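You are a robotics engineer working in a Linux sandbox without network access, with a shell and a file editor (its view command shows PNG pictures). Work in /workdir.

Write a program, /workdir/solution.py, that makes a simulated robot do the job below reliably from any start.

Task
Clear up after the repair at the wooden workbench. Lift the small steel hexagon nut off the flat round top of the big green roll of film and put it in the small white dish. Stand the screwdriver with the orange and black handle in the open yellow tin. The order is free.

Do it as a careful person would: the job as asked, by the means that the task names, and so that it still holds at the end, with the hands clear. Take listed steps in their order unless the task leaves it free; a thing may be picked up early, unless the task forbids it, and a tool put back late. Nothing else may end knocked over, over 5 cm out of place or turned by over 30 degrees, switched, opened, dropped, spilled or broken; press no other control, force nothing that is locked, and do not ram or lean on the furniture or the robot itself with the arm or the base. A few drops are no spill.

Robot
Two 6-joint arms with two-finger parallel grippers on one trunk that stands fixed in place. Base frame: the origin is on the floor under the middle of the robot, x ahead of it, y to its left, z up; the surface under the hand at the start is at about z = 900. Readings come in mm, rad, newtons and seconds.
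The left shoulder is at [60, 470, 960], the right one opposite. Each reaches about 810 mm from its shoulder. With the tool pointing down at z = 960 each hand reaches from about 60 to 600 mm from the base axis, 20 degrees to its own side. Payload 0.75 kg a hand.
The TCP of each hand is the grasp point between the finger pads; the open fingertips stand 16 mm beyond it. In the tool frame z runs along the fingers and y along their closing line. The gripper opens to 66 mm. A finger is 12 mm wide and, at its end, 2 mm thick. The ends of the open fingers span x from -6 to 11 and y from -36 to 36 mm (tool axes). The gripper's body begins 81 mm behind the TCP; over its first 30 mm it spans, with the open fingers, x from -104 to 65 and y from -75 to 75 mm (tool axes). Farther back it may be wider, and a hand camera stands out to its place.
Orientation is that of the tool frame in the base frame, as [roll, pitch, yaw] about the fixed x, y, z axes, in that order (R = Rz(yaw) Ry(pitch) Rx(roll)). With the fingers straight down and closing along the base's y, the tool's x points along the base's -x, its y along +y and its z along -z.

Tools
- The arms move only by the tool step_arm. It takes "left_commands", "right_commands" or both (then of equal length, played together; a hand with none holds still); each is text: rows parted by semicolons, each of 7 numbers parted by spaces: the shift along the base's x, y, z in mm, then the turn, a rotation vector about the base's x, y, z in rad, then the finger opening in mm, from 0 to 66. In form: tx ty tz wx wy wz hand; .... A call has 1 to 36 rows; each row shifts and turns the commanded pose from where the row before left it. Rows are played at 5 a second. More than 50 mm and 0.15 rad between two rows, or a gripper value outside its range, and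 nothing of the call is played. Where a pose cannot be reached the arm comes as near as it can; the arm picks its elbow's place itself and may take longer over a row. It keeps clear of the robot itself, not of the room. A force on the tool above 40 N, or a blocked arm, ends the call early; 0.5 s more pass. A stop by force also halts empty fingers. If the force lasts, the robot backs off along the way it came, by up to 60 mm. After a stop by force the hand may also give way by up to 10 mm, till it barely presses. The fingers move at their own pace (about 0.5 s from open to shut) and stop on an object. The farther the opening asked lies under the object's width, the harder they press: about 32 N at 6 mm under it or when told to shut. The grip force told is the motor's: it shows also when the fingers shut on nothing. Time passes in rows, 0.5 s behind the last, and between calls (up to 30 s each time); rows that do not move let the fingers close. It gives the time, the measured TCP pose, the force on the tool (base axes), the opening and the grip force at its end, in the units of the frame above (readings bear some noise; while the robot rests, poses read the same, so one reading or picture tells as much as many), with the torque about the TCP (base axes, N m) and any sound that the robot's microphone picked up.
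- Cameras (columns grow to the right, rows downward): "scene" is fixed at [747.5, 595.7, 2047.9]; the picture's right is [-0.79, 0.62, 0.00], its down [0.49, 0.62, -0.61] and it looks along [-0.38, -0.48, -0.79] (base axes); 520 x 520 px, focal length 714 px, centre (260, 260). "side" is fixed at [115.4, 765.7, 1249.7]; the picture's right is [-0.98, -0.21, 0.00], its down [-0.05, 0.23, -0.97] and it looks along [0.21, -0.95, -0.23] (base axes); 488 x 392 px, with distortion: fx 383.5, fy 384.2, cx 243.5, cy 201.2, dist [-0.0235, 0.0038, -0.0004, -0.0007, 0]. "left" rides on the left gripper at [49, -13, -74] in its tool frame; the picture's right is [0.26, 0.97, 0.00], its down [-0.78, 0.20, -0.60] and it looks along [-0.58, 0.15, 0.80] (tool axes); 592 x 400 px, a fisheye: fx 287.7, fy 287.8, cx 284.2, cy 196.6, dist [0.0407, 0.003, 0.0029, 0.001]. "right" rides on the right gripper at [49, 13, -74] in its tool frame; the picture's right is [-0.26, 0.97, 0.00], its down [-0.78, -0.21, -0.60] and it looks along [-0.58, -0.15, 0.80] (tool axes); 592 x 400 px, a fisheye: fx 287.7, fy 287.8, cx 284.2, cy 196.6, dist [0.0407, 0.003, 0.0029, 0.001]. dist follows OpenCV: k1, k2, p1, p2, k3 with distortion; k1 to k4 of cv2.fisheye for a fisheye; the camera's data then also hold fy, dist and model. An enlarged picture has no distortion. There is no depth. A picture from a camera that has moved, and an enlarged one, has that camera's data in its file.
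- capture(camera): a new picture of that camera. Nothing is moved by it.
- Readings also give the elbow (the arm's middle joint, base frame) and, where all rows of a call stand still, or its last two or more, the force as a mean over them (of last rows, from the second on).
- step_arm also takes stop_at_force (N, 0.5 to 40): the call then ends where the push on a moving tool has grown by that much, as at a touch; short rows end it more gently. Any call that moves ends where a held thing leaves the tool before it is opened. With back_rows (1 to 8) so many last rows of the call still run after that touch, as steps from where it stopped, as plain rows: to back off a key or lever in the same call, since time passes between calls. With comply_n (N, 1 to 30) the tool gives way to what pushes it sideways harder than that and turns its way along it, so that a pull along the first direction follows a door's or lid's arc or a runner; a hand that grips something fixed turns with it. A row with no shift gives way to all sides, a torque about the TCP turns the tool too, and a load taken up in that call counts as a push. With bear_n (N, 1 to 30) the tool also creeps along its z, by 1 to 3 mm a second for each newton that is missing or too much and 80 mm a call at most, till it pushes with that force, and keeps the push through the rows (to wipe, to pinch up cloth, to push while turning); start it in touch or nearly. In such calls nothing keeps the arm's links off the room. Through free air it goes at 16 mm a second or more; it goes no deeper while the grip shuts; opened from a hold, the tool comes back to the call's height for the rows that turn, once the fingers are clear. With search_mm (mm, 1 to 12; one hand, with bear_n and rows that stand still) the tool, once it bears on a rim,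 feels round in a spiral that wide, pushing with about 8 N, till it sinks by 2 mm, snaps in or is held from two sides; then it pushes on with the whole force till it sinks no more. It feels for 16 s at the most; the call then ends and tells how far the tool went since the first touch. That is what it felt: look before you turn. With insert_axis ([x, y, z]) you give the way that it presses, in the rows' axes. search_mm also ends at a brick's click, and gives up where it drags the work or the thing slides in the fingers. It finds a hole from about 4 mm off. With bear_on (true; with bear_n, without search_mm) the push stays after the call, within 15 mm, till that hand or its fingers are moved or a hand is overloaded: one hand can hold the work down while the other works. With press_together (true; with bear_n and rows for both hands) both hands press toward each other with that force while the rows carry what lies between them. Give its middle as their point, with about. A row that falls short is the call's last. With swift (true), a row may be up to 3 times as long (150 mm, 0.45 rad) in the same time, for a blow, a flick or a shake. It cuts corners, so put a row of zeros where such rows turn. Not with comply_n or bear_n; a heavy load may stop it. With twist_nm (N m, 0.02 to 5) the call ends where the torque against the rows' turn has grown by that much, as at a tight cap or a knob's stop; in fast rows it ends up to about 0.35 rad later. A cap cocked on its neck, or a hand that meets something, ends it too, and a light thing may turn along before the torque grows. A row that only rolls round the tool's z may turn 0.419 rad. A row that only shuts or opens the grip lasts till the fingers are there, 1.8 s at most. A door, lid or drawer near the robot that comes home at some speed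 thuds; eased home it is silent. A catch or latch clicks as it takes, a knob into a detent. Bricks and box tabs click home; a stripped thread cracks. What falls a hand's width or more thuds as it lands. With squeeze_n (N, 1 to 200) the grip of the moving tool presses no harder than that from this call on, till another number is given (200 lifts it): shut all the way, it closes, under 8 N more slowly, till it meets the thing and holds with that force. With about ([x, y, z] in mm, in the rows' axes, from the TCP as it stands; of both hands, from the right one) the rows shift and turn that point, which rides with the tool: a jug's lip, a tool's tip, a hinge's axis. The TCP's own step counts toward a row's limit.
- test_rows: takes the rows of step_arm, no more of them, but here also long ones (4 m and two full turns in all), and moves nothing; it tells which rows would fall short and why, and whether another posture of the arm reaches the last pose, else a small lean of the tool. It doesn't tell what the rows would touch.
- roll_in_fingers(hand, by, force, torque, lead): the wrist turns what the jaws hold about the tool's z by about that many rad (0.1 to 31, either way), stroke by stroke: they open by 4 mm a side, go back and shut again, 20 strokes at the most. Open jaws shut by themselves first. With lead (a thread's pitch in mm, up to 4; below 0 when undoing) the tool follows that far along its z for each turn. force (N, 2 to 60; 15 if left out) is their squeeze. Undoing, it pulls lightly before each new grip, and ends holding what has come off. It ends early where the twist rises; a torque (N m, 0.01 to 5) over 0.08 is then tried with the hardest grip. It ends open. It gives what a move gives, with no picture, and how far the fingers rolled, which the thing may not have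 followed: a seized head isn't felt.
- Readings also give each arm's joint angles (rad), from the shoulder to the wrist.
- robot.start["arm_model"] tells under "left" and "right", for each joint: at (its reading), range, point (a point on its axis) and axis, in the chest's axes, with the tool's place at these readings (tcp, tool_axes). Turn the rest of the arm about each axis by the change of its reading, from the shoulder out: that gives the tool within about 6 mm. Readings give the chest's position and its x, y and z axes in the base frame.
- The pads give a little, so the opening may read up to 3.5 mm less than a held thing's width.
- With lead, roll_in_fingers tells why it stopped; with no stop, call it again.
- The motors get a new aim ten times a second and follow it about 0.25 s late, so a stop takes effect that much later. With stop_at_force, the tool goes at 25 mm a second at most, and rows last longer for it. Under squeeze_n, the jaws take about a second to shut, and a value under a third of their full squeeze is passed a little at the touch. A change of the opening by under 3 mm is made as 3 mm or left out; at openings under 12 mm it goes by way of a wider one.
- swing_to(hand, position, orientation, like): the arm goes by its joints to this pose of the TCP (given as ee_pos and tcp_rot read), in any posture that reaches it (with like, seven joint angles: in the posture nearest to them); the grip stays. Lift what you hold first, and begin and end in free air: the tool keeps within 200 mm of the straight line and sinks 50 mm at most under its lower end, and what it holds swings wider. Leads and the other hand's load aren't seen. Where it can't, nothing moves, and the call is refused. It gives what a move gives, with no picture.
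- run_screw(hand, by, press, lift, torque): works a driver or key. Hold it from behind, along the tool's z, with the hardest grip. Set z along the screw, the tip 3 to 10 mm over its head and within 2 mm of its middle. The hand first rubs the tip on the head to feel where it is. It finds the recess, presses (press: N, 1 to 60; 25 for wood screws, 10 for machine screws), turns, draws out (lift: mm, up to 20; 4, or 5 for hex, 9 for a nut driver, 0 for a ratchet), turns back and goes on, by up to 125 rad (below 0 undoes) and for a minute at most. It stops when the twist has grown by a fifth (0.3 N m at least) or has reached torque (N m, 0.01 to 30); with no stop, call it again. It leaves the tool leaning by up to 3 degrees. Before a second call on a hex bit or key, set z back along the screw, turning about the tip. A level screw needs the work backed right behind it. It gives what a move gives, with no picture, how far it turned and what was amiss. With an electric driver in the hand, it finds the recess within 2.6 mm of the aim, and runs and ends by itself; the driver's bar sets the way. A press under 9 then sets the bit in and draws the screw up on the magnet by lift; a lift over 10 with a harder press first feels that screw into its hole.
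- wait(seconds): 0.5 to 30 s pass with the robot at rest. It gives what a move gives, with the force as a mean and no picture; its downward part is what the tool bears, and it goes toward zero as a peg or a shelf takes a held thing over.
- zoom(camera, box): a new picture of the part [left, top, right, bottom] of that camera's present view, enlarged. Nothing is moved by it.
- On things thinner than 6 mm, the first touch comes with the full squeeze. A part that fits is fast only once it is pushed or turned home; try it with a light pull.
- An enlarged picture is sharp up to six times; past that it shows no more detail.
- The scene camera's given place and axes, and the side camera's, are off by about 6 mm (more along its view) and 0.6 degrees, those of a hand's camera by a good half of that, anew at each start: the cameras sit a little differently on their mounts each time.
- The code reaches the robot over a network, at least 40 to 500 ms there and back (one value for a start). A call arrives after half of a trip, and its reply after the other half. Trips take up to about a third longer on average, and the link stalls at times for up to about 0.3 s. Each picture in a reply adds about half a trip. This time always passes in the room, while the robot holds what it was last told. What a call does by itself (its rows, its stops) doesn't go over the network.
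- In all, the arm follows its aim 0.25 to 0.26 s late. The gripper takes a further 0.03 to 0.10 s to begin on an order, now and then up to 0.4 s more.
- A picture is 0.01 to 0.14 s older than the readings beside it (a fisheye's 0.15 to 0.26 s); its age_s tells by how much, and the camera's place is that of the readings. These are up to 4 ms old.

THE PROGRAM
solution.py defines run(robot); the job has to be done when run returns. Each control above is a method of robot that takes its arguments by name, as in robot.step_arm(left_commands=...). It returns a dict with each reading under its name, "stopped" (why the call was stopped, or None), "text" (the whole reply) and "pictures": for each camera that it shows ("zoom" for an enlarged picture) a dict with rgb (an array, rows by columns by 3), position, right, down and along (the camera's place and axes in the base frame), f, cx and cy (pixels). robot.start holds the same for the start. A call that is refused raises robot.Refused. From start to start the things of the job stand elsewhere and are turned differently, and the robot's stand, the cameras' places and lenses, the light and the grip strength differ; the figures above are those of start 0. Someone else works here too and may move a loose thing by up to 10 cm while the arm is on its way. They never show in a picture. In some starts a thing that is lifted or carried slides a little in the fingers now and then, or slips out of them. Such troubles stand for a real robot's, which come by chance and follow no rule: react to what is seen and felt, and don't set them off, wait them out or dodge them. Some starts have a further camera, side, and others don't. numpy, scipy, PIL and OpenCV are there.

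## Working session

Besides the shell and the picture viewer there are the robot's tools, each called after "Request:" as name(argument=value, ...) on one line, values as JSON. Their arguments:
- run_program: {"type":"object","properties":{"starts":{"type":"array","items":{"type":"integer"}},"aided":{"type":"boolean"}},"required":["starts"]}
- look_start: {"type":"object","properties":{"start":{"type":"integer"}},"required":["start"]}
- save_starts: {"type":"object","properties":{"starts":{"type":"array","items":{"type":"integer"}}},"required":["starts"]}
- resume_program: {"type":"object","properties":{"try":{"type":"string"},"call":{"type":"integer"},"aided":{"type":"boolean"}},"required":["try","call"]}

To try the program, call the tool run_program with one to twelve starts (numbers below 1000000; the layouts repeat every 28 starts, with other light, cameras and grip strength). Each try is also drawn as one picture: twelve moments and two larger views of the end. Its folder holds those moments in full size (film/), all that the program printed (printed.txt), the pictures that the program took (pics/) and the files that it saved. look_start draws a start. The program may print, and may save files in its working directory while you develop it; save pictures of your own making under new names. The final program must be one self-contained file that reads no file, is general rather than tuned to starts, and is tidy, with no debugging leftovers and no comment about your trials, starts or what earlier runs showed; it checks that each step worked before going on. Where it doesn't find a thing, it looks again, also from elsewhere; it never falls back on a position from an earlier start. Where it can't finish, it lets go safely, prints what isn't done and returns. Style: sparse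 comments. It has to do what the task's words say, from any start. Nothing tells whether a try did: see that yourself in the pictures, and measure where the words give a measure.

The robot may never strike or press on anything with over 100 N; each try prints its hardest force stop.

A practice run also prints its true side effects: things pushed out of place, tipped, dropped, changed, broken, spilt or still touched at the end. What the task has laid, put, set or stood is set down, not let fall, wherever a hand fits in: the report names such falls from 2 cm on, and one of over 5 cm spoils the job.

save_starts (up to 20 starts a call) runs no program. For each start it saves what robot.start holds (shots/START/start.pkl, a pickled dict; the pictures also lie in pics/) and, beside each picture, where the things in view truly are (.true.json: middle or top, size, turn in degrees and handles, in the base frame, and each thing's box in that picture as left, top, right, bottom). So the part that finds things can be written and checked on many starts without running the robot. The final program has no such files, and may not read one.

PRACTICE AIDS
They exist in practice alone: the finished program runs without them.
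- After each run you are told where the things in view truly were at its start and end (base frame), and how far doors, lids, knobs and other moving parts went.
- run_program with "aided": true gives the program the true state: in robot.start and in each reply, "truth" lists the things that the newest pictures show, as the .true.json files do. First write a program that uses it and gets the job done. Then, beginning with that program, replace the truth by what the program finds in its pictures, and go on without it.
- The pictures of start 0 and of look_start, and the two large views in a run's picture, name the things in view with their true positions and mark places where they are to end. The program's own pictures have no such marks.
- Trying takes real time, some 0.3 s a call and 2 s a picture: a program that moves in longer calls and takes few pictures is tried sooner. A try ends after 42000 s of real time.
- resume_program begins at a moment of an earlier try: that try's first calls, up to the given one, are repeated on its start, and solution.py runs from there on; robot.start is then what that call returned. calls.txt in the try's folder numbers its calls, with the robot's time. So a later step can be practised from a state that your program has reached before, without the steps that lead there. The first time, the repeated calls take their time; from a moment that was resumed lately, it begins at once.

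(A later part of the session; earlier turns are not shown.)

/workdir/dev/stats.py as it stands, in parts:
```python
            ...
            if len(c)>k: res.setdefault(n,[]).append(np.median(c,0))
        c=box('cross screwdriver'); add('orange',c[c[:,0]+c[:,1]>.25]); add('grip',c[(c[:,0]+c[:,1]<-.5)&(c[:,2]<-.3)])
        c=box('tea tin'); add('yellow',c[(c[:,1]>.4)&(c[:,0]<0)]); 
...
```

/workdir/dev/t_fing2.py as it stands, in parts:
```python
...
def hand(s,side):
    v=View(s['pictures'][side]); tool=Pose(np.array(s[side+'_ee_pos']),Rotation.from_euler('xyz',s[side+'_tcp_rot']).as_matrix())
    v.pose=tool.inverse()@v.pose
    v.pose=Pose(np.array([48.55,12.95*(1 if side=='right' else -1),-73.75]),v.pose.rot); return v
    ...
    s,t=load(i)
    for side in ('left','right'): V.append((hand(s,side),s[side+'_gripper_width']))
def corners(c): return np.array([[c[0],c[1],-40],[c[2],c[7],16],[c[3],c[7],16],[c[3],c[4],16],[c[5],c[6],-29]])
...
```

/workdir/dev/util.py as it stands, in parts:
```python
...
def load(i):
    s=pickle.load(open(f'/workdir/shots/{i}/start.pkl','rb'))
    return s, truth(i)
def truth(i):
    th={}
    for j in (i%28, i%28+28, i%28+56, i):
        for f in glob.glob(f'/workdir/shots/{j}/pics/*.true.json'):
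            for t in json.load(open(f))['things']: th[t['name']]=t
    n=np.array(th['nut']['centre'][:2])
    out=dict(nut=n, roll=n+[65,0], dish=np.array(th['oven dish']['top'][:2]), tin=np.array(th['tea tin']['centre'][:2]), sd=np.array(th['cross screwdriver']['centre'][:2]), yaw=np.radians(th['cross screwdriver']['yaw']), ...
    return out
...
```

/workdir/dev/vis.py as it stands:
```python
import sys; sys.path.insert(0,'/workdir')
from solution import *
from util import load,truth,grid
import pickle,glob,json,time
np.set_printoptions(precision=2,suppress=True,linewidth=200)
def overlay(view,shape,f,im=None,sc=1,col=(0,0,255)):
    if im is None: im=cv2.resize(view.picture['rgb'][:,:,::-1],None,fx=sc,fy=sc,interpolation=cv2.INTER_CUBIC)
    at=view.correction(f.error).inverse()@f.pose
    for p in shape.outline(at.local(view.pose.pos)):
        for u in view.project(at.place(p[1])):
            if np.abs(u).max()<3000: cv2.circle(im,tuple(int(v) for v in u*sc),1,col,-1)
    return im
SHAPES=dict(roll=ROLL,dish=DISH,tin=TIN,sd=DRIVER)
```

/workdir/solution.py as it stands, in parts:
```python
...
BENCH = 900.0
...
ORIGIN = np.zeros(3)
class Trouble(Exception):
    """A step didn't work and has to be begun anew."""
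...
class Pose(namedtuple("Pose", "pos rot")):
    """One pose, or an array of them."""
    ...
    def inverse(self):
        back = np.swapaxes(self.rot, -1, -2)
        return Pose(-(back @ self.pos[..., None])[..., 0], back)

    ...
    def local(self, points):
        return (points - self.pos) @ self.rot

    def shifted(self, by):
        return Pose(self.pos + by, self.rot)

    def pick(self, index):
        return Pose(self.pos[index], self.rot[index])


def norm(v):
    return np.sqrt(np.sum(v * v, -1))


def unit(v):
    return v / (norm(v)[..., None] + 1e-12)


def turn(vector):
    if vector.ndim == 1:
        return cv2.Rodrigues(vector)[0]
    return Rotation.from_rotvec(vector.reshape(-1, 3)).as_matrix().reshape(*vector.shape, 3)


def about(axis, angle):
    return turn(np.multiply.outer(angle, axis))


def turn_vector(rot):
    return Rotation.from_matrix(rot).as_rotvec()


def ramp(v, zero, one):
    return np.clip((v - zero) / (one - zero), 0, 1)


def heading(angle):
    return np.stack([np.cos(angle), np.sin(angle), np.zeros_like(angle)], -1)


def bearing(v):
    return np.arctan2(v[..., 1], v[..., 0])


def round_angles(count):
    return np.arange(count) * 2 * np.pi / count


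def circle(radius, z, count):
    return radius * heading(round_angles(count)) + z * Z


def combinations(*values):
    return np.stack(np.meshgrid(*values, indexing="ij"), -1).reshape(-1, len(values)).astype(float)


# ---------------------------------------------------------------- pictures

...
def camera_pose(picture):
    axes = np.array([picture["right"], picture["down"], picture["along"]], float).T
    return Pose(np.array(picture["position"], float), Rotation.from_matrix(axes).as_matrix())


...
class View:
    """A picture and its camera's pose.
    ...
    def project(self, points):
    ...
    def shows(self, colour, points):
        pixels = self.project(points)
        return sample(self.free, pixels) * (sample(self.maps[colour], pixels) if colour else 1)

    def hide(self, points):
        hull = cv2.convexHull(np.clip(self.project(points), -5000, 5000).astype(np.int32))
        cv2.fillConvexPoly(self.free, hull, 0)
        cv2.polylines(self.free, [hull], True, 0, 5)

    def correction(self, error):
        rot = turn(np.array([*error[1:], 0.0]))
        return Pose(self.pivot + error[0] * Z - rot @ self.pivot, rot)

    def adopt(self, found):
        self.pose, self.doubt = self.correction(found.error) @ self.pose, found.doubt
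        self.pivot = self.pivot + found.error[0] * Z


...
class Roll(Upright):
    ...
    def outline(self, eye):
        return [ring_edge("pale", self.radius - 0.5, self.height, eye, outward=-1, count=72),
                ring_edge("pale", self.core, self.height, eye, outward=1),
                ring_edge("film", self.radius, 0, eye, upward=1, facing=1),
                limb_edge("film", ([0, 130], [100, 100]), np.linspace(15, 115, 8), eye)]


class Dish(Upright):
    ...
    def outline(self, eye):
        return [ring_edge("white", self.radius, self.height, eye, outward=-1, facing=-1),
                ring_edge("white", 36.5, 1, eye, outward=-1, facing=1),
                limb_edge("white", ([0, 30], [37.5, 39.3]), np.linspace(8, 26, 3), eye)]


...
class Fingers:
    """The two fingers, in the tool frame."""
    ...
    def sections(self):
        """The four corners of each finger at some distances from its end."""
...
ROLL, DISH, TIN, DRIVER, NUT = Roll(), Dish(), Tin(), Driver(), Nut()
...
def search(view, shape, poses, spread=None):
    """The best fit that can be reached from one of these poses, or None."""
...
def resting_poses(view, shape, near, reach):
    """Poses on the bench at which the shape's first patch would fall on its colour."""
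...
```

```bash
cd /workdir && cat > src/c_arm.py <<'EOF'
# ---------------------------------------------------------------- arms

UPPER_ARM, FOREARM, HAND, CRANK = 305.94, 300.0, 199.7, np.arctan2(60, 300)
LOWEST = np.array([-1.7, -1.3, 0.42, -3.02, 0.2, -3.02])
HIGHEST = np.array([1.7, 1.2, 3.0, 3.02, 2.18, 3.02])
PARKED = np.array([0, -0.34, 1.58, 0, 1.9, 0])
SHOULDER_PLAY = 0.03
WIDE = 66.0
BODY = np.vstack([combinations([-40, 0, 35], np.linspace(-75, 75, 7), [-81, -125]),
                  combinations([-104, -70], [-30, 0, 30], [-95, -150]),
                  combinations([50, 65], [-25, 0, 25], [-66])])
LINK_RADIUS = 40.0

Load = namedtuple("Load", "shape pose width")


class Arm:
    """One arm. Poses given to it are true ones: it allows for the error that its camera has shown."""

    def __init__(self, robot, side):
        self.robot, self.side = robot, side
        self.shoulder = np.array([60, 470 if side == "left" else -470, 960.0])
        self.read(robot.start)
        self.aim, self.rising = self.joints, 0.0
        self.opening, self.load, self.refuge = WIDE, None, None
        self.error, self.doubt, self.looked_from = Pose(ORIGIN, np.eye(3)), np.zeros((3, 3)), np.full(6, np.inf)
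        self.mount, self.mount_support = self.reading.inverse() @ camera_pose(robot.start["pictures"][side]), 0.5

    def read(self, reply):
        rot = Rotation.from_euler("xyz", reply[self.side + "_tcp_rot"]).as_matrix()
        self.reading = Pose(np.array(reply[self.side + "_ee_pos"], float), rot)
        self.joints = self.solve(self.reading)
        self.width = reply[self.side + "_gripper_width"]

    @property
    def tool(self):
        return self.corrected(self.reading)

    def corrected(self, pose):
        return Pose(pose.pos + self.error.pos, self.error.rot @ pose.rot)

    def joints_for(self, pose):
        return self.solve(Pose(pose.pos - self.error.pos, self.error.rot.T @ pose.rot))

    def chain(self, q):
        waist = about(Z, q[..., 0])
        elbow = self.shoulder + UPPER_ARM * (waist @ about(Y, q[..., 1] + CRANK))[..., 2]
        fore = waist @ about(Y, q[..., 1] + q[..., 2])
        wrist = elbow + FOREARM * fore[..., 2]
        rot = fore @ about(Z, q[..., 3]) @ about(Y, q[..., 4]) @ about(Z, q[..., 5])
        return elbow, wrist, Pose(wrist + HAND * rot[..., 2], rot)

    def solve(self, pose):
        wrist = pose.pos - HAND * pose.rot[..., 2] - self.shoulder
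        bend = np.arccos(np.clip((norm(wrist) ** 2 - UPPER_ARM ** 2 - FOREARM ** 2) / (2 * UPPER_ARM * FOREARM), -1, 1))
        lean = np.arctan2(norm(wrist[..., :2]), wrist[..., 2]) \
            - np.arctan2(FOREARM * np.sin(bend), UPPER_ARM + FOREARM * np.cos(bend))
        m = about(Y, -lean - bend) @ about(Z, -bearing(wrist)) @ pose.rot
        return np.stack([bearing(wrist), lean - CRANK, bend + CRANK, np.arctan2(m[..., 1, 2], m[..., 0, 2]),
                         np.arccos(np.clip(m[..., 2, 2], -1, 1)), np.arctan2(m[..., 2, 1], -m[..., 2, 0])], -1)

    def parts(self, q, opening):
        """Points of the arm in these postures, their radii and the clearance that each should have."""
        elbow, wrist, tool = self.chain(q)
        hand = np.vstack([Fingers(opening).sections().reshape(-1, 3), BODY])
        links = [a + share * (b - a) for a, b in ((elbow, self.shoulder), (wrist, elbow)) for share in (0, 0.2, 0.4, 0.6)]
        points = np.concatenate([self.corrected(tool).place(hand), np.stack(links, 1)], 1)
        wanted = np.minimum(1 + 0.28 * (16 - hand[:, 2]), 25)
        return points, np.r_[np.zeros(len(hand)), np.full(8, LINK_RADIUS)], np.r_[wanted, np.full(8, 25)]

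    def send(self, rows):
        for first in range(0, len(rows), 36):
            text = ";".join(" ".join(f"{v:.5f}" for v in (*row, self.opening)) for row in rows[first:first + 36])
            reply = self.robot.step_arm(**{self.side + "_commands": text})
            self.read(reply)
            if reply["stopped"]:
                self.aim, self.rising = self.joints, 0.0
                raise Trouble(f"the {self.side} arm was stopped: {reply['stopped']}")

    def steer(self, aims, pace):
        poses = self.chain(aims)[2]
        turns = turn_vector(poses.rot[1:] @ np.swapaxes(poses.rot[:-1], 1, 2))
        effort = np.max([norm(np.diff(poses.pos, axis=0)) / pace, norm(turns) / 0.1,
                         np.abs(np.diff(aims, axis=0)).max(1) / 0.08], 0)
        done = np.r_[0, np.cumsum(effort + 1e-9)]
        marks = np.linspace(0, done[-1], int(done[-1]) + 2)
        poses = self.chain(np.stack([np.interp(marks, done, joint) for joint in aims.T], 1))[2]
        rows = np.hstack([np.diff(poses.pos, axis=0), turn_vector(poses.rot[1:] @ np.swapaxes(poses.rot[:-1], 1, 2))])
        self.aim = aims[-1]
        self.send([*rows, np.zeros(6)])

    def follow(self, path, pace):
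        """Leads the joints along path. Friction holds the shoulder back wherever it turns round."""
        rising = [self.rising]
        for change in np.diff(path[:, 1]):
            rising.append(np.clip(rising[-1] - change / 0.02, 0, 1))
        aims = path + self.aim - path[0]
        aims[:, 1] -= SHOULDER_PLAY * (np.array(rising) - self.rising)
        self.rising = rising[-1]
        self.steer(aims, pace)

    def move(self, goal, within=np.inf, pace=12.0):
        """Goes straight to goal, then takes up what the soft joints have left."""
        start, share = self.tool, np.linspace(0, 1, 40)[:, None]
        line = Pose(start.pos + share * (goal.pos - start.pos), turn(share * turn_vector(goal.rot @ start.rot.T)) @ start.rot)
        path = self.joints_for(line)
        inside = (path >= np.minimum(LOWEST, path[0]) - 1e-3) & (path <= np.maximum(HIGHEST, path[0]) + 1e-3)
        if not inside.all() or np.abs(np.diff(path, axis=0)).max() > 0.3:
            raise Trouble(f"the {self.side} arm can't go straight there")
        self.follow(path, pace)
        for _ in range(4):
            if norm(self.tool.pos - goal.pos) < within:
                break
            self.steer(np.stack([self.aim, self.aim + path[-1] - self.joints]), pace)

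    def grip(self, opening):
        self.opening = opening
        self.send(np.zeros((2, 6)))

    def look(self):
        """A view from the hand's camera; the empty fingers show where exactly that camera sits."""
        reply = self.robot.capture(camera=self.side)
        self.read(reply)
        view = View(reply["pictures"][self.side], self.mount)
        fingers = Fingers(self.width)
        if self.width > 50 and not self.load and self.mount_support < 0.95:
            found = fit(view, fingers, Pose(ORIGIN, np.eye(3)), reach=9, rough=0.15)
            if found.support > self.mount_support:
                view.pose = self.mount = found.pose.inverse() @ self.mount
                self.mount_support = found.support
        for finger in fingers.sections():
            for k in range(len(finger) - 1):
                view.hide(finger[k:k + 2].reshape(-1, 3))
        moved = min(norm(self.joints - self.looked_from), 1)
        view.pose, view.pivot = self.tool @ self.mount, self.tool.pos
        view.doubt = self.doubt + np.diag([0.7 + 4 * moved, 0.01 + 0.05 * moved, 0.01 + 0.05 * moved]) ** 2
        return view

    def learn_error(self, view):
        tool = view.pose @ self.mount.inverse()
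        self.error = Pose(tool.pos - self.reading.pos, tool.rot @ self.reading.rot.T)
        self.doubt, self.looked_from = view.doubt, self.joints


EOF
cat > src/d_job.py <<'EOF'
# ---------------------------------------------------------------- the bench

SURE = 0.6
SPOTS = combinations([400, 600], [-280, -80, 120, 300], [BENCH])

Plan = namedtuple("Plan", "cost arm goal way")
NO_PLAN = Plan(np.inf, None, None, None)


def cheapest(plans):
    return min(plans, key=lambda plan: plan.cost, default=NO_PLAN)


def downward(azimuth, pitch):
    return about(Z, azimuth) @ about(Y, np.pi - pitch)


class Bench:
    """What is known to stand where, and the looking and the moving that go by it."""

    def __init__(self, robot):
        self.robot = robot
        self.arms = Arm(robot, "left"), Arm(robot, "right")
        self.at, self.doubt, self.in_scene = {}, {}, {}
        self.scene = self.view = self.active = None

    def gap(self, points):
        gaps = [shape.gap(pose.local(points)) for shape, pose in self.at.items() if shape is not NUT]
        return np.min([points[..., 2] - BENCH, *gaps], 0)

    def room(self, arm, q, opening):
        """The least share that any part of the arm has of the clearance that it should have."""
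        points, radii, wanted = arm.parts(q, opening)
        return np.min((self.gap(points) - radii) / wanted, 1)

    def choose(self, arm, goals, ways, cost, opening, also=()):
        """The best of these goals, each to be come at from its way off."""
        stations = [arm.joints_for(goals.shifted(by)) for by in (0, ways / 4, ways, *also)]
        margins = np.min([np.minimum(q - LOWEST, HIGHEST - q) for q in stations], 0)
        torn = np.ptp(stations, axis=0).max(1) > 1.5
        cost = cost + np.sum(ramp(margins, 0.45, 0) ** 2 * [1, 1, 4, 2, 1.5, 2], 1) + 0.15 * norm(stations[2] - arm.joints)
        cost[(margins.min(1) < 0.05) | torn] = np.inf
        live = np.argsort(cost)[:400]
        live = live[np.isfinite(cost[live])]
        if not len(live):
            return NO_PLAN
        room = np.min([self.room(arm, q[live], opening) for q in stations], 0)
        cost = np.where(room < 0.4, np.inf, cost[live] + 5 * ramp(room, 1, 0))
        best = live[np.argmin(cost)]
        return Plan(cost.min(), arm, goals.pick(best), ways[best])

    def swing(self, arm, q):
        """Goes to that posture by the joints, in as low an arc as clears everything."""
        if np.any(q < LOWEST) or np.any(q > HIGHEST):
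            raise Trouble(f"the {arm.side} arm doesn't reach there")
        share = np.linspace(0, 1, 60)
        direct = arm.joints + np.outer(share, q - arm.joints)
        run = np.r_[0, np.cumsum(norm(np.diff(arm.chain(direct)[2].pos, axis=0)))]
        best, most = None, -np.inf
        for arc in (0, 0.06, 0.12, 0.2, 0.3, 0.45, 0.6):
            path = direct - arc * np.outer(np.sin(np.pi * share) ** 0.6, np.eye(6)[1])
            points, radii, _ = arm.parts(path, max(arm.width, arm.opening))
            gap = np.min(self.gap(points) - radii, 1)
            if arm.load and arm.load.shape is DRIVER:
                axis = (arm.corrected(arm.chain(path)[2]) @ arm.load.pose).place(np.linspace(-100 * Z, 100 * Z, 9))
                gap = np.minimum(gap, self.gap(axis).min(1) - 10)
            needed = np.minimum(40, np.minimum(gap[0] + 0.3 * run, gap[-1] + 0.3 * (run[-1] - run)) - 8)
            if np.min(gap - needed) > most:
                best, most = path, np.min(gap - needed)
            if most >= 0:
                break
        if most < -20:
            raise Trouble(f"the {arm.side} arm has no free way")
        arm.follow(best, 22.0 if arm.load else 32.0)

    def withdraw(self, arm):
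        if arm.refuge:
            refuge, arm.refuge = arm.refuge, None
            arm.move(refuge, pace=15.0)

    def park(self, arm):
        self.withdraw(arm)
        if norm(arm.joints - PARKED) > 0.15:
            self.swing(arm, PARKED)

    def travel(self, arm, goal):
        for other in self.arms:
            if other is not arm:
                self.park(other)
        self.withdraw(arm)
        self.active = arm
        self.swing(arm, arm.joints_for(goal))

    def held(self, shape):
        return any(arm.load and arm.load.shape is shape for arm in self.arms)

    def locate(self, view, shape, guess, reach):
        found = fit(view, shape, guess) if guess and abs(guess.pos[2] - shape.level) < 8 else None
        if not found or found.support < 0.75:
            near, reach = (guess.pos, reach) if guess else ((500, 0), 480)
            other = search(view, shape, resting_poses(view, shape, near, reach))
            if other and (not found or other.support > found.support + 0.05):
                found = other
        return found if found and found.support > SURE and found.seen > 0.15 else None

    def watch(self):
        """The scene camera tells roughly where things are, and closely how far they have been moved."""
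        picture = self.robot.capture(camera="scene")["pictures"]["scene"]
        self.scene = View(picture, camera_pose(picture))
        for shape in (ROLL, TIN, DISH, DRIVER):
            before = self.in_scene.get(shape)
            found = None if self.held(shape) else self.locate(self.scene, shape, before, 160)
            if not found:
                continue
            pose, known = found.pose, self.at.get(shape)
            self.in_scene[shape] = pose
            if not known:
                self.at[shape], self.doubt[shape] = pose, 35
            elif before and norm(pose.pos - before.pos) > 12 and norm(before.pos - known.pos) < norm(pose.pos - known.pos):
                self.at[shape], self.doubt[shape] = pose.shifted(known.pos - before.pos), 35

    def hold_in_view(self, arm, view):
        """Measures how the screwdriver lies in the fingers and leaves it out of the view."""
        doubt, view.doubt, view.pose = view.doubt, np.zeros((3, 3)), arm.mount
        spread = [5, 2, 5, 0.1, 0.2, 0.1]
        found = fit(view, DRIVER, arm.load.pose, spread, reach=8)
        if found.support < 0.75:
            x, z, swing = combinations(np.arange(-45, 46, 5), np.arange(-20, 21, 5), np.radians(np.arange(-50, 51, 5))).T
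            slid = Pose(np.outer(x, X) + np.outer(z, Z), about(Y, swing)) @ arm.load.pose
            found = max(found, search(view, DRIVER, slid, spread) or found, key=lambda f: f.support)
        if found.support > 0.45:
            arm.load = arm.load._replace(pose=found.pose)
        for a, b, radius in ((-104, 2, 19), (0, 102, 4)):
            view.hide(arm.load.pose.place(np.vstack([circle(radius, z, 12) for z in (a, b)])))
        view.doubt, view.pose = doubt, arm.tool @ arm.mount
        return found.support > 0.45

    def sight(self, arm, target, reach=140):
        """Takes a picture from the hand and brings the map and the hand's error up to date."""
        self.view = view = arm.look()
        if arm.load and arm.load.shape is DRIVER and not self.hold_in_view(arm, view):
            raise Trouble("the screwdriver doesn't show in the fingers")
        seen = False
        for shape in sorted((ROLL, TIN, DISH, DRIVER), key=lambda s: s is target):
            known = self.at.get(shape)
            if self.held(shape) or shape is not target and known and norm(known.pos - view.pivot) > 450:
                continue
            found = self.locate(view, shape, known, reach if shape is target else 120)
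            if not found or shape is not target and found.seen < 0.35:
                continue
            view.adopt(found)
            doubt = 3 + 0.1 * norm((found.pose.pos - view.pivot)[:2]) + 10 * (1 - found.seen)
            if shape is target or not known or doubt < self.doubt[shape] \
                    or norm(found.pose.pos - known.pos) > doubt + self.doubt[shape]:
                self.at[shape], self.doubt[shape] = found.pose, doubt
            seen = shape is target
        if target is NUT:
            seen = self.sight_nut(view, reach)
        arm.learn_error(view)
        return seen

    def sight_nut(self, view, reach):
        if reach < 30:
            places = [(self.at[NUT].pos, reach, lambda spots: 1)]
        else:
            roll, dish = self.at[ROLL].pos, self.at[DISH].pos
            ahead = view.pose.rot[:, 2]
            below = view.pose.pos + ahead * (view.pose.pos[2] - BENCH) / max(-ahead[2], 0.7)
            places = [(dish + DISH.floor * Z, 30, lambda spots: norm((spots - dish)[..., :2]) < 31),
                      (roll + ROLL.height * Z, 95, lambda spots: abs(norm((spots - roll)[..., :2]) - 69) < 30),
                      (np.r_[below[:2], BENCH], 180, lambda spots: self.gap(spots + 12 * Z) > 6)]
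        for near, reach, allowed in places:
            pose, merit = match_nut(view, near, reach, allowed)
            if merit > 0.3:
                found = fit(view, NUT, pose, reach=1.5, rough=0.2)
                view.adopt(found)
                self.at[NUT] = found.pose
                return True
        return False

    def overlook(self, spot, arms):
        azimuth, pitch, back = combinations(round_angles(24), np.radians(np.arange(-45, 50, 7.5)), [120, 170, 220]).T
        rot = downward(azimuth, pitch)
        goals = Pose(spot + 20 * rot[..., 0] - back[:, None] * rot[..., 2], rot)
        slant = 1 - unit((goals @ arms[0].mount).pos - spot)[:, 2]
        cost = np.where(goals.pos[:, 2] < BENCH + 165, np.inf, 6 * slant + np.abs(back - 170) / 100)
        return cheapest(self.choose(arm, goals, -10 * rot[..., 2], cost + 0.5 * (arm is not self.active), WIDE) for arm in arms)

    def find(self, shape, near=None):
        """Looks from above where the thing was last known, and from there on all over the bench."""
        arms = [arm for arm in self.arms if arm.load] or self.arms
        if shape not in self.at:
            self.watch()
        if shape in self.at:
            near = self.at[shape].pos + getattr(shape, "height", 0) * Z
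        spots = list(SPOTS) if near is None else [near, *sorted(SPOTS, key=lambda spot: norm(spot - near))]
        for _ in range(len(spots) + 2):
            spot = spots.pop(0) if spots else SPOTS[0]
            plan = self.overlook(spot, arms)
            if np.isinf(plan.cost):
                continue
            self.travel(plan.arm, plan.goal)
            if self.sight(plan.arm, shape, 480):
                if norm((self.at[shape].pos - spot)[:2]) < 110:
                    return
                spots.insert(0, self.at[shape].pos + getattr(shape, "height", 0) * Z)
        raise Trouble(f"the {shape.name} isn't to be seen")

    def track(self, arm, shape):
        before = self.at[shape]
        if not self.sight(arm, shape, 15 if shape is NUT else 140):
            raise Trouble(f"the {shape.name} isn't where it was")
        if shape is NUT:
            sixths = np.round(turn_vector(before.rot @ self.at[NUT].rot.T)[2] / (np.pi / 3))
            self.at[NUT] = Pose(self.at[NUT].pos, about(Z, sixths * np.pi / 3) @ self.at[NUT].rot)
        now = self.at[shape]
        if norm(now.pos - before.pos) > 30 or norm(turn_vector(now.rot @ before.rot.T)) > 0.35:
            raise Trouble(f"the {shape.name} has been moved")

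    def close_in(self, shape, plan, stages, within):
        """Comes to the plan's goal by stages, looking at the thing again before each."""
        arm, grip = plan.arm, self.at[shape].inverse() @ plan.goal
        self.travel(arm, plan.goal.shifted(plan.way))
        self.watch()
        for stage in stages:
            self.track(arm, shape)
            goal = self.at[shape] @ grip
            if self.room(arm, arm.joints_for(goal.pick(None)), arm.width)[0] < 0.1:
                raise Trouble(f"there is no longer room at the {shape.name}")
            arm.refuge = goal.shifted(plan.way)
            if stage == 0 and norm(goal.pos - arm.tool.pos) < 1.5 * within:
                return
            arm.move(goal.shifted(stage * plan.way), within * (1 + 10 * stage))


# ---------------------------------------------------------------- the job

PAD = 3.4
TIPS = combinations([-1.4, 8.1], [0], [16])
LEAN = np.radians(20)


def lowered(rot, point, to, lowest, level):
    """Tool poses that bring point over to, with the lowest of the given points on that level."""
    pos = to - rot @ point
    pos[:, 2] = level - np.min(rot[:, 2] @ lowest.T, 1)
    return Pose(pos, rot)


def driver_grips(places, pitches, flips):
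    """Tool poses in the screwdriver's frame, and their costs."""
    place, pitch, roll, flip = combinations(places, np.radians(pitches), np.radians([-16, -8, 0, 8, 16]), flips).T
    rot = about(Z, roll) @ about(Y, np.pi / 2 - pitch) @ about(Z, flip)
    pos = np.outer(place, Z) - PAD * rot[..., 0] - (6 + 18 * np.abs(roll))[:, None] * rot[..., 2]
    return Pose(pos, rot), np.abs(place + 58) / 30 + 2 * (pitch - 0.15) ** 2 + 12 * roll ** 2


class Job(Bench):
    def holder(self):
        return next((arm for arm in self.arms if arm.load), None)

    def check_hold(self, arm):
        if arm.load and arm.width < min(0.6 * arm.load.width, arm.load.width - 2):
            shape, pose, _ = arm.load
            self.at[shape], self.doubt[shape], arm.load = arm.tool @ pose, 100, None
            raise Trouble(f"the {shape.name} has slipped out")

    def take(self, shape, plan, opening, within, widths):
        arm = plan.arm
        self.withdraw(arm)
        arm.grip(opening)
        self.close_in(shape, plan, [0.3, 0, 0, 0], within)
        arm.grip(0)
        if not widths[0] < arm.width < widths[1]:
            arm.grip(opening)
            raise Trouble(f"the fingers have missed the {shape.name}")
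        arm.load = Load(shape, arm.tool.inverse() @ self.at.pop(shape), arm.width)
        self.in_scene.pop(shape, None)
        self.withdraw(arm)
        self.check_hold(arm)
        return arm

    def release(self, arm, opening):
        self.check_hold(arm)
        shape, pose, _ = arm.load
        self.at[shape], self.doubt[shape], arm.load = arm.tool @ pose, 10, None
        arm.grip(opening)
        self.withdraw(arm)

    def plan_nut_grasp(self, arm):
        nut = self.at[NUT]
        flat, skew, pitch = combinations(round_angles(6), [-0.2, 0, 0.2], np.radians(np.arange(-45, 46, 5))).T
        rot = nut.rot @ downward(flat + skew, pitch)
        goals = lowered(rot, np.array([PAD, 0, 13]), nut.pos, TIPS, nut.pos[2] + 1)
        cost = 8 * skew ** 2 + 3 * pitch ** 2 + 3 * (1 - unit((goals @ arm.mount).pos - nut.pos)[:, 2])
        return self.choose(arm, goals, -80 * rot[..., 2], cost + 3 * (arm is not self.active), 40)

    def plan_nut_down(self, arm, centre, offsets):
        azimuth, pitch, k = combinations(round_angles(24), np.radians(np.arange(-40, 41, 8)), range(len(offsets))).T
        rot, offset, nut = downward(azimuth, pitch), offsets[k.astype(int)], arm.load.pose
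        corners = nut.place(np.vstack([circle(NUT.radius, z, 6) for z in (0, NUT.height)]))
        goals = lowered(rot, corners.mean(0), centre + offset, np.vstack([TIPS, corners]), centre[2] + 2)
        cost = norm(offset) / 15 + pitch ** 2 + 8 * (1 - (rot @ nut.rot)[:, 2, 2])
        return self.choose(arm, goals, -90 * rot[..., 2], cost, 28)

    def clear_nut(self):
        arm = self.holder()
        if not arm:
            self.find(DISH)
            if ROLL not in self.at:
                self.find(ROLL)
            in_dish = lambda: norm((self.at[NUT].pos - self.at[DISH].pos)[:2]) < DISH.radius
            if not (self.sight_nut(self.view, 480) and in_dish()):
                self.find(NUT, self.at[ROLL].pos + ROLL.height * Z - 40 * X)
            if in_dish():
                return True
            plan = cheapest(self.plan_nut_grasp(arm) for arm in self.arms)
            if np.isinf(plan.cost):
                raise Trouble("no hand gets at the nut")
            arm = self.take(NUT, plan, 40, 1.5, (6, 21))
        offsets = np.vstack([ORIGIN, circle(8, 0, 6), circle(15, 0, 8)])
        plan = self.plan_nut_down(arm, self.at[DISH].pos + DISH.floor * Z, offsets)
        if np.isinf(plan.cost):
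            raise Trouble("the hand doesn't get into the dish")
        self.close_in(DISH, plan, [0.5, 0.1, 0], 1.5)
        self.release(arm, arm.width + 12)
        arm.grip(WIDE)
        return False

    def plan_standing(self, arm, held):
        side, spin = combinations(round_angles(12), round_angles(24)).T
        rot = about(Z, side) @ about(Y, LEAN) @ about(Z, spin) @ about(X, np.pi)
        tips = self.at[TIN].pos - 20 * heading(side) + (TIN.floor + 2) * Z
        goals = Pose(tips - DRIVER.half * rot[..., 2], rot) @ held.inverse()
        ways = 20 * heading(side) + (TIN.height + 25) * Z
        return self.choose(arm, goals, ways, 4 * goals.rot[:, 2, 1] ** 2, WIDE, [-90 * goals.rot[..., 2]])

    def plan_direct_grasp(self, arm, lying):
        plans = []
        for pitch in np.arange(-30, 41, 10):
            grips, cost = driver_grips([-58, -45], [pitch], [0])
            goals = lying @ grips
            plan = self.choose(arm, goals, -100 * goals.rot[..., 2], cost, 58)
            if np.isfinite(plan.cost):
                plans.append(plan._replace(cost=plan.cost + self.plan_standing(arm, plan.goal.inverse() @ lying).cost))
        return cheapest(plans)

    def plan_any_grasp(self, arm):
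        grips, cost = driver_grips([-80, -58, -38, -12, 15], np.arange(-50, 51, 5), [0, np.pi])
        goals = self.at[DRIVER] @ grips
        return self.choose(arm, goals, -100 * goals.rot[..., 2], cost, 58)

    def bare(self, points):
        return np.max([view.shows("wood", points) for view in (self.scene, self.view)], 0) > 0.5

    def lay_driver_down(self, arm):
        """Lays it on bare wood, if it can where it is easy to take for the tin."""
        x, y, yaw, roll = combinations(np.arange(340, 600, 35), np.arange(-260, 200, 35), round_angles(18), [-0.25, 0, 0.25]).T
        lying = Pose(np.stack([x, y, np.full_like(x, DRIVER.level + 2)], 1), about(Z, yaw) @ about(Y, np.pi / 2))
        patch = lying.place(combinations([DRIVER.level + 2 - BENCH], [-40, 0, 40], np.linspace(-130, 130, 9)))
        free = self.bare(patch).all(1) & (self.gap(patch + 40 * Z).min(1) > 30)
        lying, roll = lying.pick(free), roll[free]
        goals = lying @ Pose(ORIGIN, about(Z, roll)) @ arm.load.pose.inverse()
        again = lying @ driver_grips([-58], [10], [0])[0].pick(2)
        taker = min(self.arms, key=lambda a: norm(a.shoulder - self.at[TIN].pos))
        q = taker.joints_for(again)
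        cost = 12 * goals.rot[:, 2, 1] ** 2 + 8 * np.sum(ramp(np.minimum(q - LOWEST, HIGHEST - q), 0.6, 0) ** 2, 1) \
            + 4 * ramp(self.gap(again.place(BODY) - 40 * Z).min(1), 50, 0)
        plan = self.choose(arm, goals, np.tile(60 * Z, (len(cost), 1)), cost, 58, [-100 * goals.rot[..., 2]])
        if np.isinf(plan.cost):
            raise Trouble("there is no free place for the screwdriver")
        self.travel(arm, plan.goal.shifted(plan.way))
        arm.refuge = plan.goal.shifted(plan.way)
        arm.move(plan.goal.shifted(15 * Z), 4)
        arm.move(plan.goal, 2)
        arm.refuge = plan.goal.shifted(-100 * plan.goal.rot[:, 2])
        self.release(arm, 58)

    def face_tin(self, arm, hover):
        """Goes to a pose near hover from which the tin's rim shows past the fingers and the handle."""
        offsets = combinations(np.arange(-120, 121, 30), np.arange(-120, 121, 30), [10, 50])
        goals = Pose(hover.pos + offsets, np.tile(hover.rot, (len(offsets), 1, 1)))
        rim = (arm.tool @ goals.inverse() @ self.at[TIN]).place(circle(TIN.radius, TIN.height, 24))
        shown = self.view.shows(None, rim).mean(1)
        plan = self.choose(arm, goals, 0 * offsets, norm(offsets) / 60 + 8 * ramp(shown, 0.6, 0), arm.width)
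        self.travel(arm, plan.goal if np.isfinite(plan.cost) else hover)

    def standing(self):
        """Whether the last view shows the screwdriver upright with its tip in the tin."""
        side, lean, off = combinations(round_angles(36), np.radians(np.arange(12, 38, 4)), [0, 12, 24, 35]).T
        rot = about(Z, side) @ about(Y, lean) @ about(X, np.pi)
        tips = self.at[TIN].pos - off[:, None] * heading(side) + TIN.floor * Z
        found = search(self.view, DRIVER, Pose(tips - DRIVER.half * rot[..., 2], rot), [8, 8, 3, 0.1, 0.1, 0.1])
        if not found or found.support < 0.45:
            return False
        tip = found.pose.place(DRIVER.half * Z) - self.at[TIN].pos
        if found.pose.rot[2, 2] > -0.7 or norm(tip[:2]) > TIN.radius + 20 or tip[2] > 30:
            return False
        self.at[DRIVER] = found.pose
        return True

    def stand_driver(self):
        arm = self.holder()
        if not arm:
            self.find(TIN)
            if self.standing():
                return True
            self.find(DRIVER)
            plan = cheapest(self.plan_direct_grasp(arm, self.at[DRIVER]) for arm in self.arms)
            if plan.cost > 8:
                plan = cheapest([plan._replace(cost=plan.cost - 5), *(self.plan_any_grasp(arm) for arm in self.arms)])
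            if np.isinf(plan.cost):
                raise Trouble("no hand gets at the screwdriver")
            arm = self.take(DRIVER, plan, 58, 2.5, (2, 40))
        self.sight(arm, None)
        plan = self.plan_standing(arm, arm.load.pose)
        if np.isinf(plan.cost) or arm.load.pose.rot[0, 2] > -0.6 or arm.load.pose.inverse().pos[2] > -25:
            self.lay_driver_down(arm)
            return False
        self.face_tin(arm, plan.goal.shifted(plan.way))
        self.watch()
        self.track(arm, TIN)
        plan = self.plan_standing(arm, arm.load.pose)
        if np.isinf(plan.cost):
            raise Trouble("the hand doesn't get over the tin")
        standing = self.at[TIN].inverse() @ plan.goal @ arm.load.pose
        self.travel(arm, plan.goal.shifted(plan.way))
        for stage in (0.55, 0.12, 0):
            self.sight(arm, TIN)
            goal = self.at[TIN] @ standing @ arm.load.pose.inverse()
            arm.refuge = goal.shifted(plan.way)
            arm.move(goal.shifted(stage * plan.way), 2 + 20 * stage)
        arm.refuge = goal.shifted(-90 * goal.rot[:, 2])
        self.release(arm, WIDE)
        self.sight(arm, TIN)
        return self.standing()

    def recover(self):
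        for arm in self.arms:
            try:
                self.check_hold(arm)
            except Trouble as why:
                print(why)
            self.withdraw(arm)
            if not arm.load and arm.opening < WIDE:
                arm.grip(WIDE)

    def attempt(self, step):
        for _ in range(8):
            try:
                self.recover()
                if step():
                    return True
            except (Trouble, self.robot.Refused) as why:
                print(f"Trying again: {why}")
        return False


def run(robot):
    job = Job(robot)
    for arm in job.arms:
        job.park(arm)
    job.watch()
    for step, what in ((job.clear_nut, "the nut is in the dish"), (job.stand_driver, "the screwdriver stands in the tin")):
        print("Done:" if job.attempt(step) else "Not done:", what)
    for arm in job.arms:
        job.park(arm)
EOF
cat > dev/debug.py <<'EOF'


# ==== debugging hooks (development builds only)
import pickle, time, traceback
np.set_printoptions(precision=1, suppress=True, linewidth=220)
_LOG = []; _S = {'truth': {}, 'ims': [], 'fits': [], 'clock': 0}
class _Robot:
    def __init__(s, r): s.r = r; s.start = r.start; s.Refused = r.Refused; s.note(r.start)
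    def note(s, r):
        _S['clock'] = r.get('clock')
        t = r.get('truth')
        if t:
            for x in t: _S['truth'][x['name']] = x
        for l in r['text'].split('\n'):
            if any(k in l.lower() for k in ('sound', 'heard', 'thud', 'short')): print('   TEXT', l[:300])
        if r.get('stopped'): print('   STOP', r['stopped'], '|', [l for l in r['text'].split('\n') if 'force' in l][:6])
        return r
    def __getattr__(s, n): return lambda **k: s.note(getattr(s.r, n)(**k))
def _true(shape):
    T = _S['truth']
    try:
        if shape is NUT: return np.array(T['nut']['centre']) - 4 * Z
        if shape is DISH: return np.r_[T['oven dish']['top'][:2], 900]
        if shape is TIN: return np.r_[T['tea tin']['centre'][:2], 900]
        if shape is DRIVER: return np.array(T['cross screwdriver']['centre'])
    except KeyError: pass
_fit = fit
def fit(view, shape, pose, *a, **k):
    f = _fit(view, shape, pose, *a, **k)
    at = view.correction(f.error).inverse() @ f.pose
    px = view.project(at.place(np.vstack([p[1] for p in shape.outline(at.local(view.pose.pos))])))
    _S['fits'].append((getattr(shape, 'name', 'fingers'), f, px)); return f
_match = match_nut
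def match_nut(view, near, reach, allowed):
    p, m = _match(view, near, reach, allowed); print(f'     match_nut near {near} reach {reach}: {m:.2f}', p and p.pos); return p, m
def _picture(view, tag):
    im = np.ascontiguousarray(view.picture['rgb'][:, :, ::-1]); best = {}
    for n, f, px in _S['fits']:
        if n not in best or f.support > best[n][0].support: best[n] = f, px
    c, _ = cv2.findContours((view.free < .5).astype(np.uint8), cv2.RETR_LIST, cv2.CHAIN_APPROX_SIMPLE); cv2.drawContours(im, c, -1, (120, 60, 60), 1)
    for n, (f, px) in best.items():
        for u in px:
            if 0 <= u[0] < im.shape[1] and 0 <= u[1] < im.shape[0]: im[max(int(u[1]) - 1, 0):int(u[1]) + 1, max(int(u[0]) - 1, 0):int(u[0]) + 1] = (255, 0, 255) if f.support > .6 else (255, 255, 0)
    cv2.putText(im, f"{len(_S['ims'])} {tag}", (4, 16), 0, .55, (0, 0, 255), 2)
    _S['ims'].append(cv2.resize(im, (592, 400)) if im.shape[:2] != (400, 592) else im); _S['fits'] = []
    return ' '.join(f'{n[:4]} {f.support:.2f}/{f.seen:.2f}' for n, (f, _) in best.items() if f.support > 0)
_sight = Bench.sight
def sight(self, arm, target, *a):
    _S['fits'] = []; state = dict(at={k.name: tuple(v) for k, v in self.at.items()}, error=tuple(arm.error), doubt=arm.doubt, load=arm.load and (arm.load.shape.name, tuple(arm.load.pose)))
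    r = None
    try: r = _sight(self, arm, target, *a); return r
    finally:
        n = target.name if target else '-'; t = _true(target)
        _LOG.append(dict(state, picture=self.view.picture, side=arm.side, target=n, reading=tuple(arm.reading), mount=tuple(arm.mount), width=arm.width, truth=dict(_S['truth']), after={k.name: tuple(v) for k, v in self.at.items()}, error_after=tuple(arm.error)))
        print(f"[{_S['clock']}] #{len(_S['ims'])} sight {arm.side} {n} {r} |", _picture(self.view, n), '| E', np.degrees(turn_vector(arm.error.rot)), f'{arm.error.pos[2]:.1f}', '| at', self.at[target].pos if target in self.at else '', 'err', self.at[target].pos - t if r and t is not None else '', 'tcp', arm.tool.pos)
        if arm.load and arm.load.shape is DRIVER:
            p = arm.load.pose; t = _true(DRIVER); print('     load s', p.inverse().pos, 'axis', (p.rot[:, 2] * 100).round(), 'err', '' if t is None else (arm.tool @ p).pos - t)
Bench.sight = sight
_watch = Bench.watch
def watch(self):
    _S['fits'] = []; _watch(self); print(f"[{_S['clock']}] #{len(_S['ims'])} watch", _picture(self.scene, 'scene'), {k.name[:4]: v.pos[:2].round() for k, v in self.at.items()})
Bench.watch = watch
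_steer = Arm.steer
def steer(self, aims, pace):
    _steer(self, aims, pace); _S.setdefault('lags', []).append(((self.joints - self.aim) * 1000).round())
Arm.steer = steer
_move = Arm.move
def move(self, goal, *a, **k):
    _S['lags'] = []; d = goal.pos - self.tool.pos; _move(self, goal, *a, **k)
    print(f"[{_S['clock']}]   move by {d} x{len(_S['lags'])} left {self.tool.pos - goal.pos} lag {_S['lags'][0]} {_S['lags'][-1]} w {self.width}")
Arm.move = move
_swing = Bench.swing
def swing(self, arm, q):
    _swing(self, arm, q); print(f"[{_S['clock']}]   swing {arm.side} to {np.degrees(q).round()} left {arm.reading.pos - arm.chain(q)[2].pos} lag {_S['lags'][-1]} w {arm.width}")
Bench.swing = swing
_grip = Arm.grip
def grip(self, o): _grip(self, o); print(f"[{_S['clock']}]   grip {o:.0f} -> {self.width}")
Arm.grip = grip
_take = Job.take
def take(self, shape, plan, *a):
    print(f"take {shape.name} {plan.arm.side} cost {plan.cost:.1f} z {(plan.goal.rot[:, 2] * 100).round()} x {(plan.goal.rot[:, 0] * 100).round()} rel {(self.at[shape].inverse() @ plan.goal).pos}"); return _take(self, shape, plan, *a)
Job.take = take
_run = run
def run(robot):
    t0 = time.process_time()
    try: _run(_Robot(robot))
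    except Exception: print(traceback.format_exc())
    print('cpu', round(time.process_time() - t0), 'clock', _S['clock'])
    pickle.dump(_LOG, open('log.pkl', 'wb'))
    ims = _S['ims']
    for k in range(0, len(ims), 12):
        part = ims[k:k + 12]; part += [part[0] * 0] * (-len(part) % 3)
        cv2.imwrite(f'sheet{k // 12}.jpg', np.vstack([np.hstack(part[i:i + 3]) for i in range(0, len(part), 3)]), [cv2.IMWRITE_JPEG_QUALITY, 88])
EOF
cat > build.sh <<'EOF'
cd /workdir; cat src/[a-z]_*.py > solution.py; cp solution.py dev/clean.py
[ "$1" = dev ] && cat dev/debug.py >> solution.py
python3 -m py_compile solution.py; rm -rf __pycache__
EOF
sed -i 's/^from solution import \*/from clean import */' dev/vis.py
sh build.sh dev
cat > dev/t_plan.py <<'EOF'
from vis import *
class R: pass
def setup(i):
    s,t=load(i); r=R(); r.start=s; j=Job(r)
    for a in j.arms: a.joints=PARKED
    I=np.eye(3)
    j.at={ROLL:Pose(np.r_[t['roll'],900.],I),TIN:Pose(np.r_[t['tin'],900.],I),DISH:Pose(np.r_[t['dish'],900.],I),DRIVER:Pose(np.r_[t['sd'],915.5],about(Z,t['yaw'])@about(Y,np.pi/2)),NUT:Pose(np.r_[t['nut'],1030.],about(Z,np.pi/2))}
    j.active=j.arms[0]
    return j,t
def show(p,ref=None):
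    if np.isinf(p.cost): return 'NONE'
    return f"{p.arm.side[0]} {p.cost:4.1f} tilt {np.degrees(np.arccos(-p.goal.rot[2,2])):3.0f} q {np.degrees(p.arm.joints_for(p.goal)).round()[2:]}"+('' if ref is None else f" s {(ref.inverse()@p.goal).pos[2]:.0f} b {np.degrees(np.arcsin((ref.inverse()@p.goal).rot[2,2])):.0f}")
if __name__=='__main__':
  for i in range(28):
    j,t=setup(i); t0=time.time()
    p=cheapest(j.plan_nut_grasp(a) for a in j.arms); a=p.arm
    a.load=Load(NUT,p.goal.inverse()@j.at[NUT],16)
    d=j.plan_nut_down(a,j.at[DISH].pos+4*Z,np.vstack([ORIGIN, circle(8, 0, 6), circle(15, 0, 8)])); a.load=None
    g=cheapest(j.plan_direct_grasp(a,j.at[DRIVER]) for a in j.arms)
    out=f'{i:2d} nut {show(p)} | dish {show(d)} | sd {show(g,j.at[DRIVER])}'
    if np.isfinite(g.cost): out+=' | tin '+show(j.plan_standing(g.arm,g.goal.inverse()@j.at[DRIVER]))
    if g.cost>6: out+='\n        any '+' / '.join(show(j.plan_any_grasp(a),j.at[DRIVER]) for a in j.arms)
    print(out,round(time.time()-t0,1))
EOF
cd dev && python3 t_plan.py
```

```text
 0 nut l  0.6 tilt  15 q [  75.  -14.   84. -114.] | dish l  0.4 tilt   0 q [122.   0.  63.  -0.] | sd r  4.8 tilt  25 q [  43.  -13.   67. -107.] s -38 b -20 | tin r  1.5 tilt  90 q [82. 97. 76. 63.] 0.1
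 1 nut l  1.1 tilt  25 q [  59.  -22.   83. -118.] | dish l  0.9 tilt   0 q [101.   0.  67.  -6.] | sd r  1.2 tilt  13 q [  56.   -4.   72. -122.] s -53 b -10 | tin r  0.4 tilt  80 q [98. 90. 68. 62.] 0.1
 2 nut l  1.2 tilt  25 q [  58.  -22.   83. -119.] | dish l  0.9 tilt   0 q [122.  -0.  63.   1.] | sd r  0.7 tilt  20 q [ 67. -20.  72.  75.] s -57 b 20 | tin r  0.3 tilt  90 q [131. 100.  79.  46.] 0.2
 3 nut l  0.6 tilt  15 q [  73.  -13.   84. -121.] | dish l  0.4 tilt nan q [107.  -0.  66.  23.] | sd l  0.9 tilt  20 q [94. -7. 48. 18.] s -57 b 20 | tin l  0.6 tilt  88 q [ 66. 111.  35.  74.] 0.1
 4 nut l  1.9 tilt  30 q [ 60.  12.  66. 156.] | dish l  1.3 tilt   0 q [80.  0. 75. -2.] | sd r  1.2 tilt  10 q [ 71.   6.  69. 145.] s -54 b -10 | tin r  0.5 tilt  80 q [75. 99. 33. 72.] 0.1
 5 nut l  1.6 tilt  30 q [  58.  -25.   77. -123.] | dish l  1.3 tilt   0 q [66. -0. 81.  3.] | sd r  1.1 tilt  31 q [ 62. -30.  66.  56.] s -59 b 30 | tin r  0.4 tilt  80 q [105.  97.  57.  59.] 0.1
 6 nut l  1.5 tilt  30 q [  59.  -25.   77. -122.] | dish l  1.2 tilt   0 q [92.  0. 71. -3.] | sd r  0.8 tilt  30 q [ 54. -10.  54.  20.] s -58 b 30 | tin r  0.3 tilt  80 q [118.  87.  77.  58.] 0.1
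 7 nut l  0.7 tilt  15 q [ 66.  14.  87. 115.] | dish l  0.4 tilt   0 q [119.  -0.  63.   5.] | sd l  3.9 tilt  31 q [ 49.  27.  68. -45.] s -59 b 30 | tin l  0.4 tilt  80 q [ 83. -95.  48. -68.] 0.1
 8 nut l  2.5 tilt  35 q [ 51.  11.  62. 161.] | dish l  3.3 tilt  24 q [ 83.  19.  54. 131.] | sd NONE
        any NONE / NONE 0.1
 9 nut l  1.9 tilt  30 q [ 61.  12.  65. 156.] | dish l  1.2 tilt   0 q [98.  0. 69. -3.] | sd r  0.7 tilt  20 q [ 93.  15.  52. -43.] s -57 b 20 | tin r  0.4 tilt  90 q [ 94. 123.  47.  47.] 0.1
10 nut l  1.9 tilt  30 q [ 48.  13.  71. 154.] | dish l  3.3 tilt  16 q [ 60.  13.  73. 125.] | sd r  2.1 tilt  13 q [  63.  -12.   84. -113.] s -40 b -10 | tin r  0.3 tilt  80 q [102.  84.  80.  63.] 0.1
11 nut l  1.4 tilt  25 q [ 59.  21.  81. 123.] | dish l  1.4 tilt   8 q [ 61.   6.  77. 128.] | sd NONE
        any l 10.3 tilt  50 q [ 33.  43.  58. -73.] s 19 b -50 / r  3.1 tilt  31 q [  48.  -19.   60. -125.] s -5 b -30 0.1
12 nut l  0.7 tilt  15 q [  73.  -13.   84. -121.] | dish l  0.5 tilt nan q [102.  -0.  67.  22.] | sd r  2.2 tilt  10 q [ 59.   3.  73. 162.] s -41 b -10 | tin r  0.4 tilt  83 q [97. 88. 79. 51.] 0.1
13 nut l  1.0 tilt  25 q [  62.  -22.   81. -120.] | dish l  1.0 tilt   0 q [79. -0. 75.  4.] | sd r  1.4 tilt  41 q [108.  49.  36. -66.] s -61 b 40 | tin r  0.3 tilt  70 q [116.  76.  71.  65.] 0.1
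14 nut l  1.0 tilt  25 q [  64.  -21.   80. -120.] | dish l  1.0 tilt   0 q [99. -0. 68. 57.] | sd r  1.7 tilt  19 q [ 96. -20.  72. -15.] s -53 b -10 | tin r  0.3 tilt  80 q [110.  92.  68.  61.] 0.2
15 nut l  1.5 tilt  30 q [  58.  -25.   77. -123.] | dish l  1.3 tilt   0 q [68.  0. 80. -2.] | sd r  0.7 tilt  20 q [ 62. -19.  73.  71.] s -57 b 20 | tin r  0.3 tilt  90 q [120.  94.  85.  50.] 0.2
16 nut l  1.5 tilt  30 q [  59.  -25.   77. -122.] | dish l  1.4 tilt   0 q [71. -0. 79. 74.] | sd r  0.9 tilt  21 q [ 69. -15.  61.  21.] s -58 b 20 | tin r  0.3 tilt  90 q [101.  97.  79.  59.] 0.1
17 nut l  0.6 tilt  15 q [  74.  -14.   85. -114.] | dish l  0.4 tilt   0 q [101.   0.  67.  -5.] | sd l  1.2 tilt  21 q [50. -7. 66. 43.] s -58 b 20 | tin l  0.6 tilt  89 q [  99. -132.   40.  -31.] 0.1
18 nut l  1.6 tilt  30 q [ 54.  16.  70. 146.] | dish l  1.4 tilt   0 q [64.  0. 81. -5.] | sd r  0.6 tilt  10 q [119.   7.  54. -38.] s -56 b 10 | tin r  0.4 tilt  60 q [81. 62. 63. 91.] 0.2
19 nut l  0.8 tilt  20 q [  63.  -17.   83. -124.] | dish l  0.7 tilt   0 q [92. -0. 70. 36.] | sd r  2.7 tilt  25 q [ 47.  21.  71. -96.] s -59 b 20 | tin r  0.3 tilt  90 q [111.  96.  81.  52.] 0.1
20 nut l  0.8 tilt  20 q [ 63.  17.  84. 120.] | dish l  2.1 tilt   8 q [102.   7.  61. 131.] | sd l  5.8 tilt  25 q [ 29. -16.  75.  79.] s -59 b 20 | tin l  0.4 tilt  90 q [108. 130.  48.  38.] 0.1
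21 nut l  1.2 tilt  30 q [  61.  -27.   79. -116.] | dish l  1.3 tilt   0 q [90. -0. 71. 42.] | sd r  5.7 tilt  25 q [  41.  -11.   66. -114.] s -38 b -20 | tin r  1.5 tilt  90 q [93. 93. 85. 59.] 0.1
22 nut l  1.7 tilt  30 q [ 51.  16.  72. 146.] | dish l  1.2 tilt   0 q [98.  0. 69. -6.] | sd r  0.7 tilt  10 q [ 94. -10.  66.  76.] s -56 b 10 | tin r  0.4 tilt  60 q [ 84. -63.  65. -88.] 0.2
23 nut l  0.7 tilt  15 q [ 68.  14.  87. 115.] | dish l  0.4 tilt   0 q [118.   0.  63. -36.] | sd r  1.5 tilt  13 q [ 72. -12.  72. -71.] s -40 b -10 | tin r  0.3 tilt  80 q [108.  80.  87.  55.] 0.1
24 nut l  2.0 tilt  35 q [ 55.  17.  63. 150.] | dish l  1.5 tilt   8 q [ 68.  -7.  83. -65.] | sd r  1.3 tilt  13 q [57. -0. 71. 39.] s -56 b 10 | tin r  0.3 tilt  60 q [98. 61. 83. 71.] 0.1
25 nut l  0.8 tilt  20 q [  67.  -18.   85. -112.] | dish l  0.7 tilt   0 q [86. -0. 73.  2.] | sd NONE
        any l  2.2 tilt  31 q [54. 29. 69. 94.] s -31 b -30 / r  3.3 tilt  35 q [  47.  -22.   55. -140.] s -6 b -35 0.1
26 nut l  1.3 tilt  25 q [ 61.  21.  80. 124.] | dish l  1.8 tilt   8 q [ 95.   8.  66. 110.] | sd r  1.5 tilt  13 q [ 59.   5.  71. 118.] s -53 b -10 | tin r  0.7 tilt  88 q [ 73. 103.  53.  51.] 0.1
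27 nut l  0.8 tilt  20 q [  67.  -19.   85. -112.] | dish l  0.6 tilt   0 q [103.   0.  67.  -5.] | sd r  2.5 tilt  19 q [  49.    5.   68. -136.] s -40 b -10 | tin r  0.4 tilt  80 q [81. 99. 43. 69.] 0.1/workdir/dev/t_plan.py:12: RuntimeWarning: invalid value encountered in arccos
  return f"{p.arm.side[0]} {p.cost:4.1f} tilt {np.degrees(np.arccos(-p.goal.rot[2,2])):3.0f} q {np.degrees(p.arm.joints_for(p.goal)).round()[2:]}"+('' if ref is None else f" s {(ref.inverse()@p.goal).pos[2]:.0f} b {np.degrees(np.arcsin((ref.inverse()@p.goal).rot[2,2])):.0f}")
```

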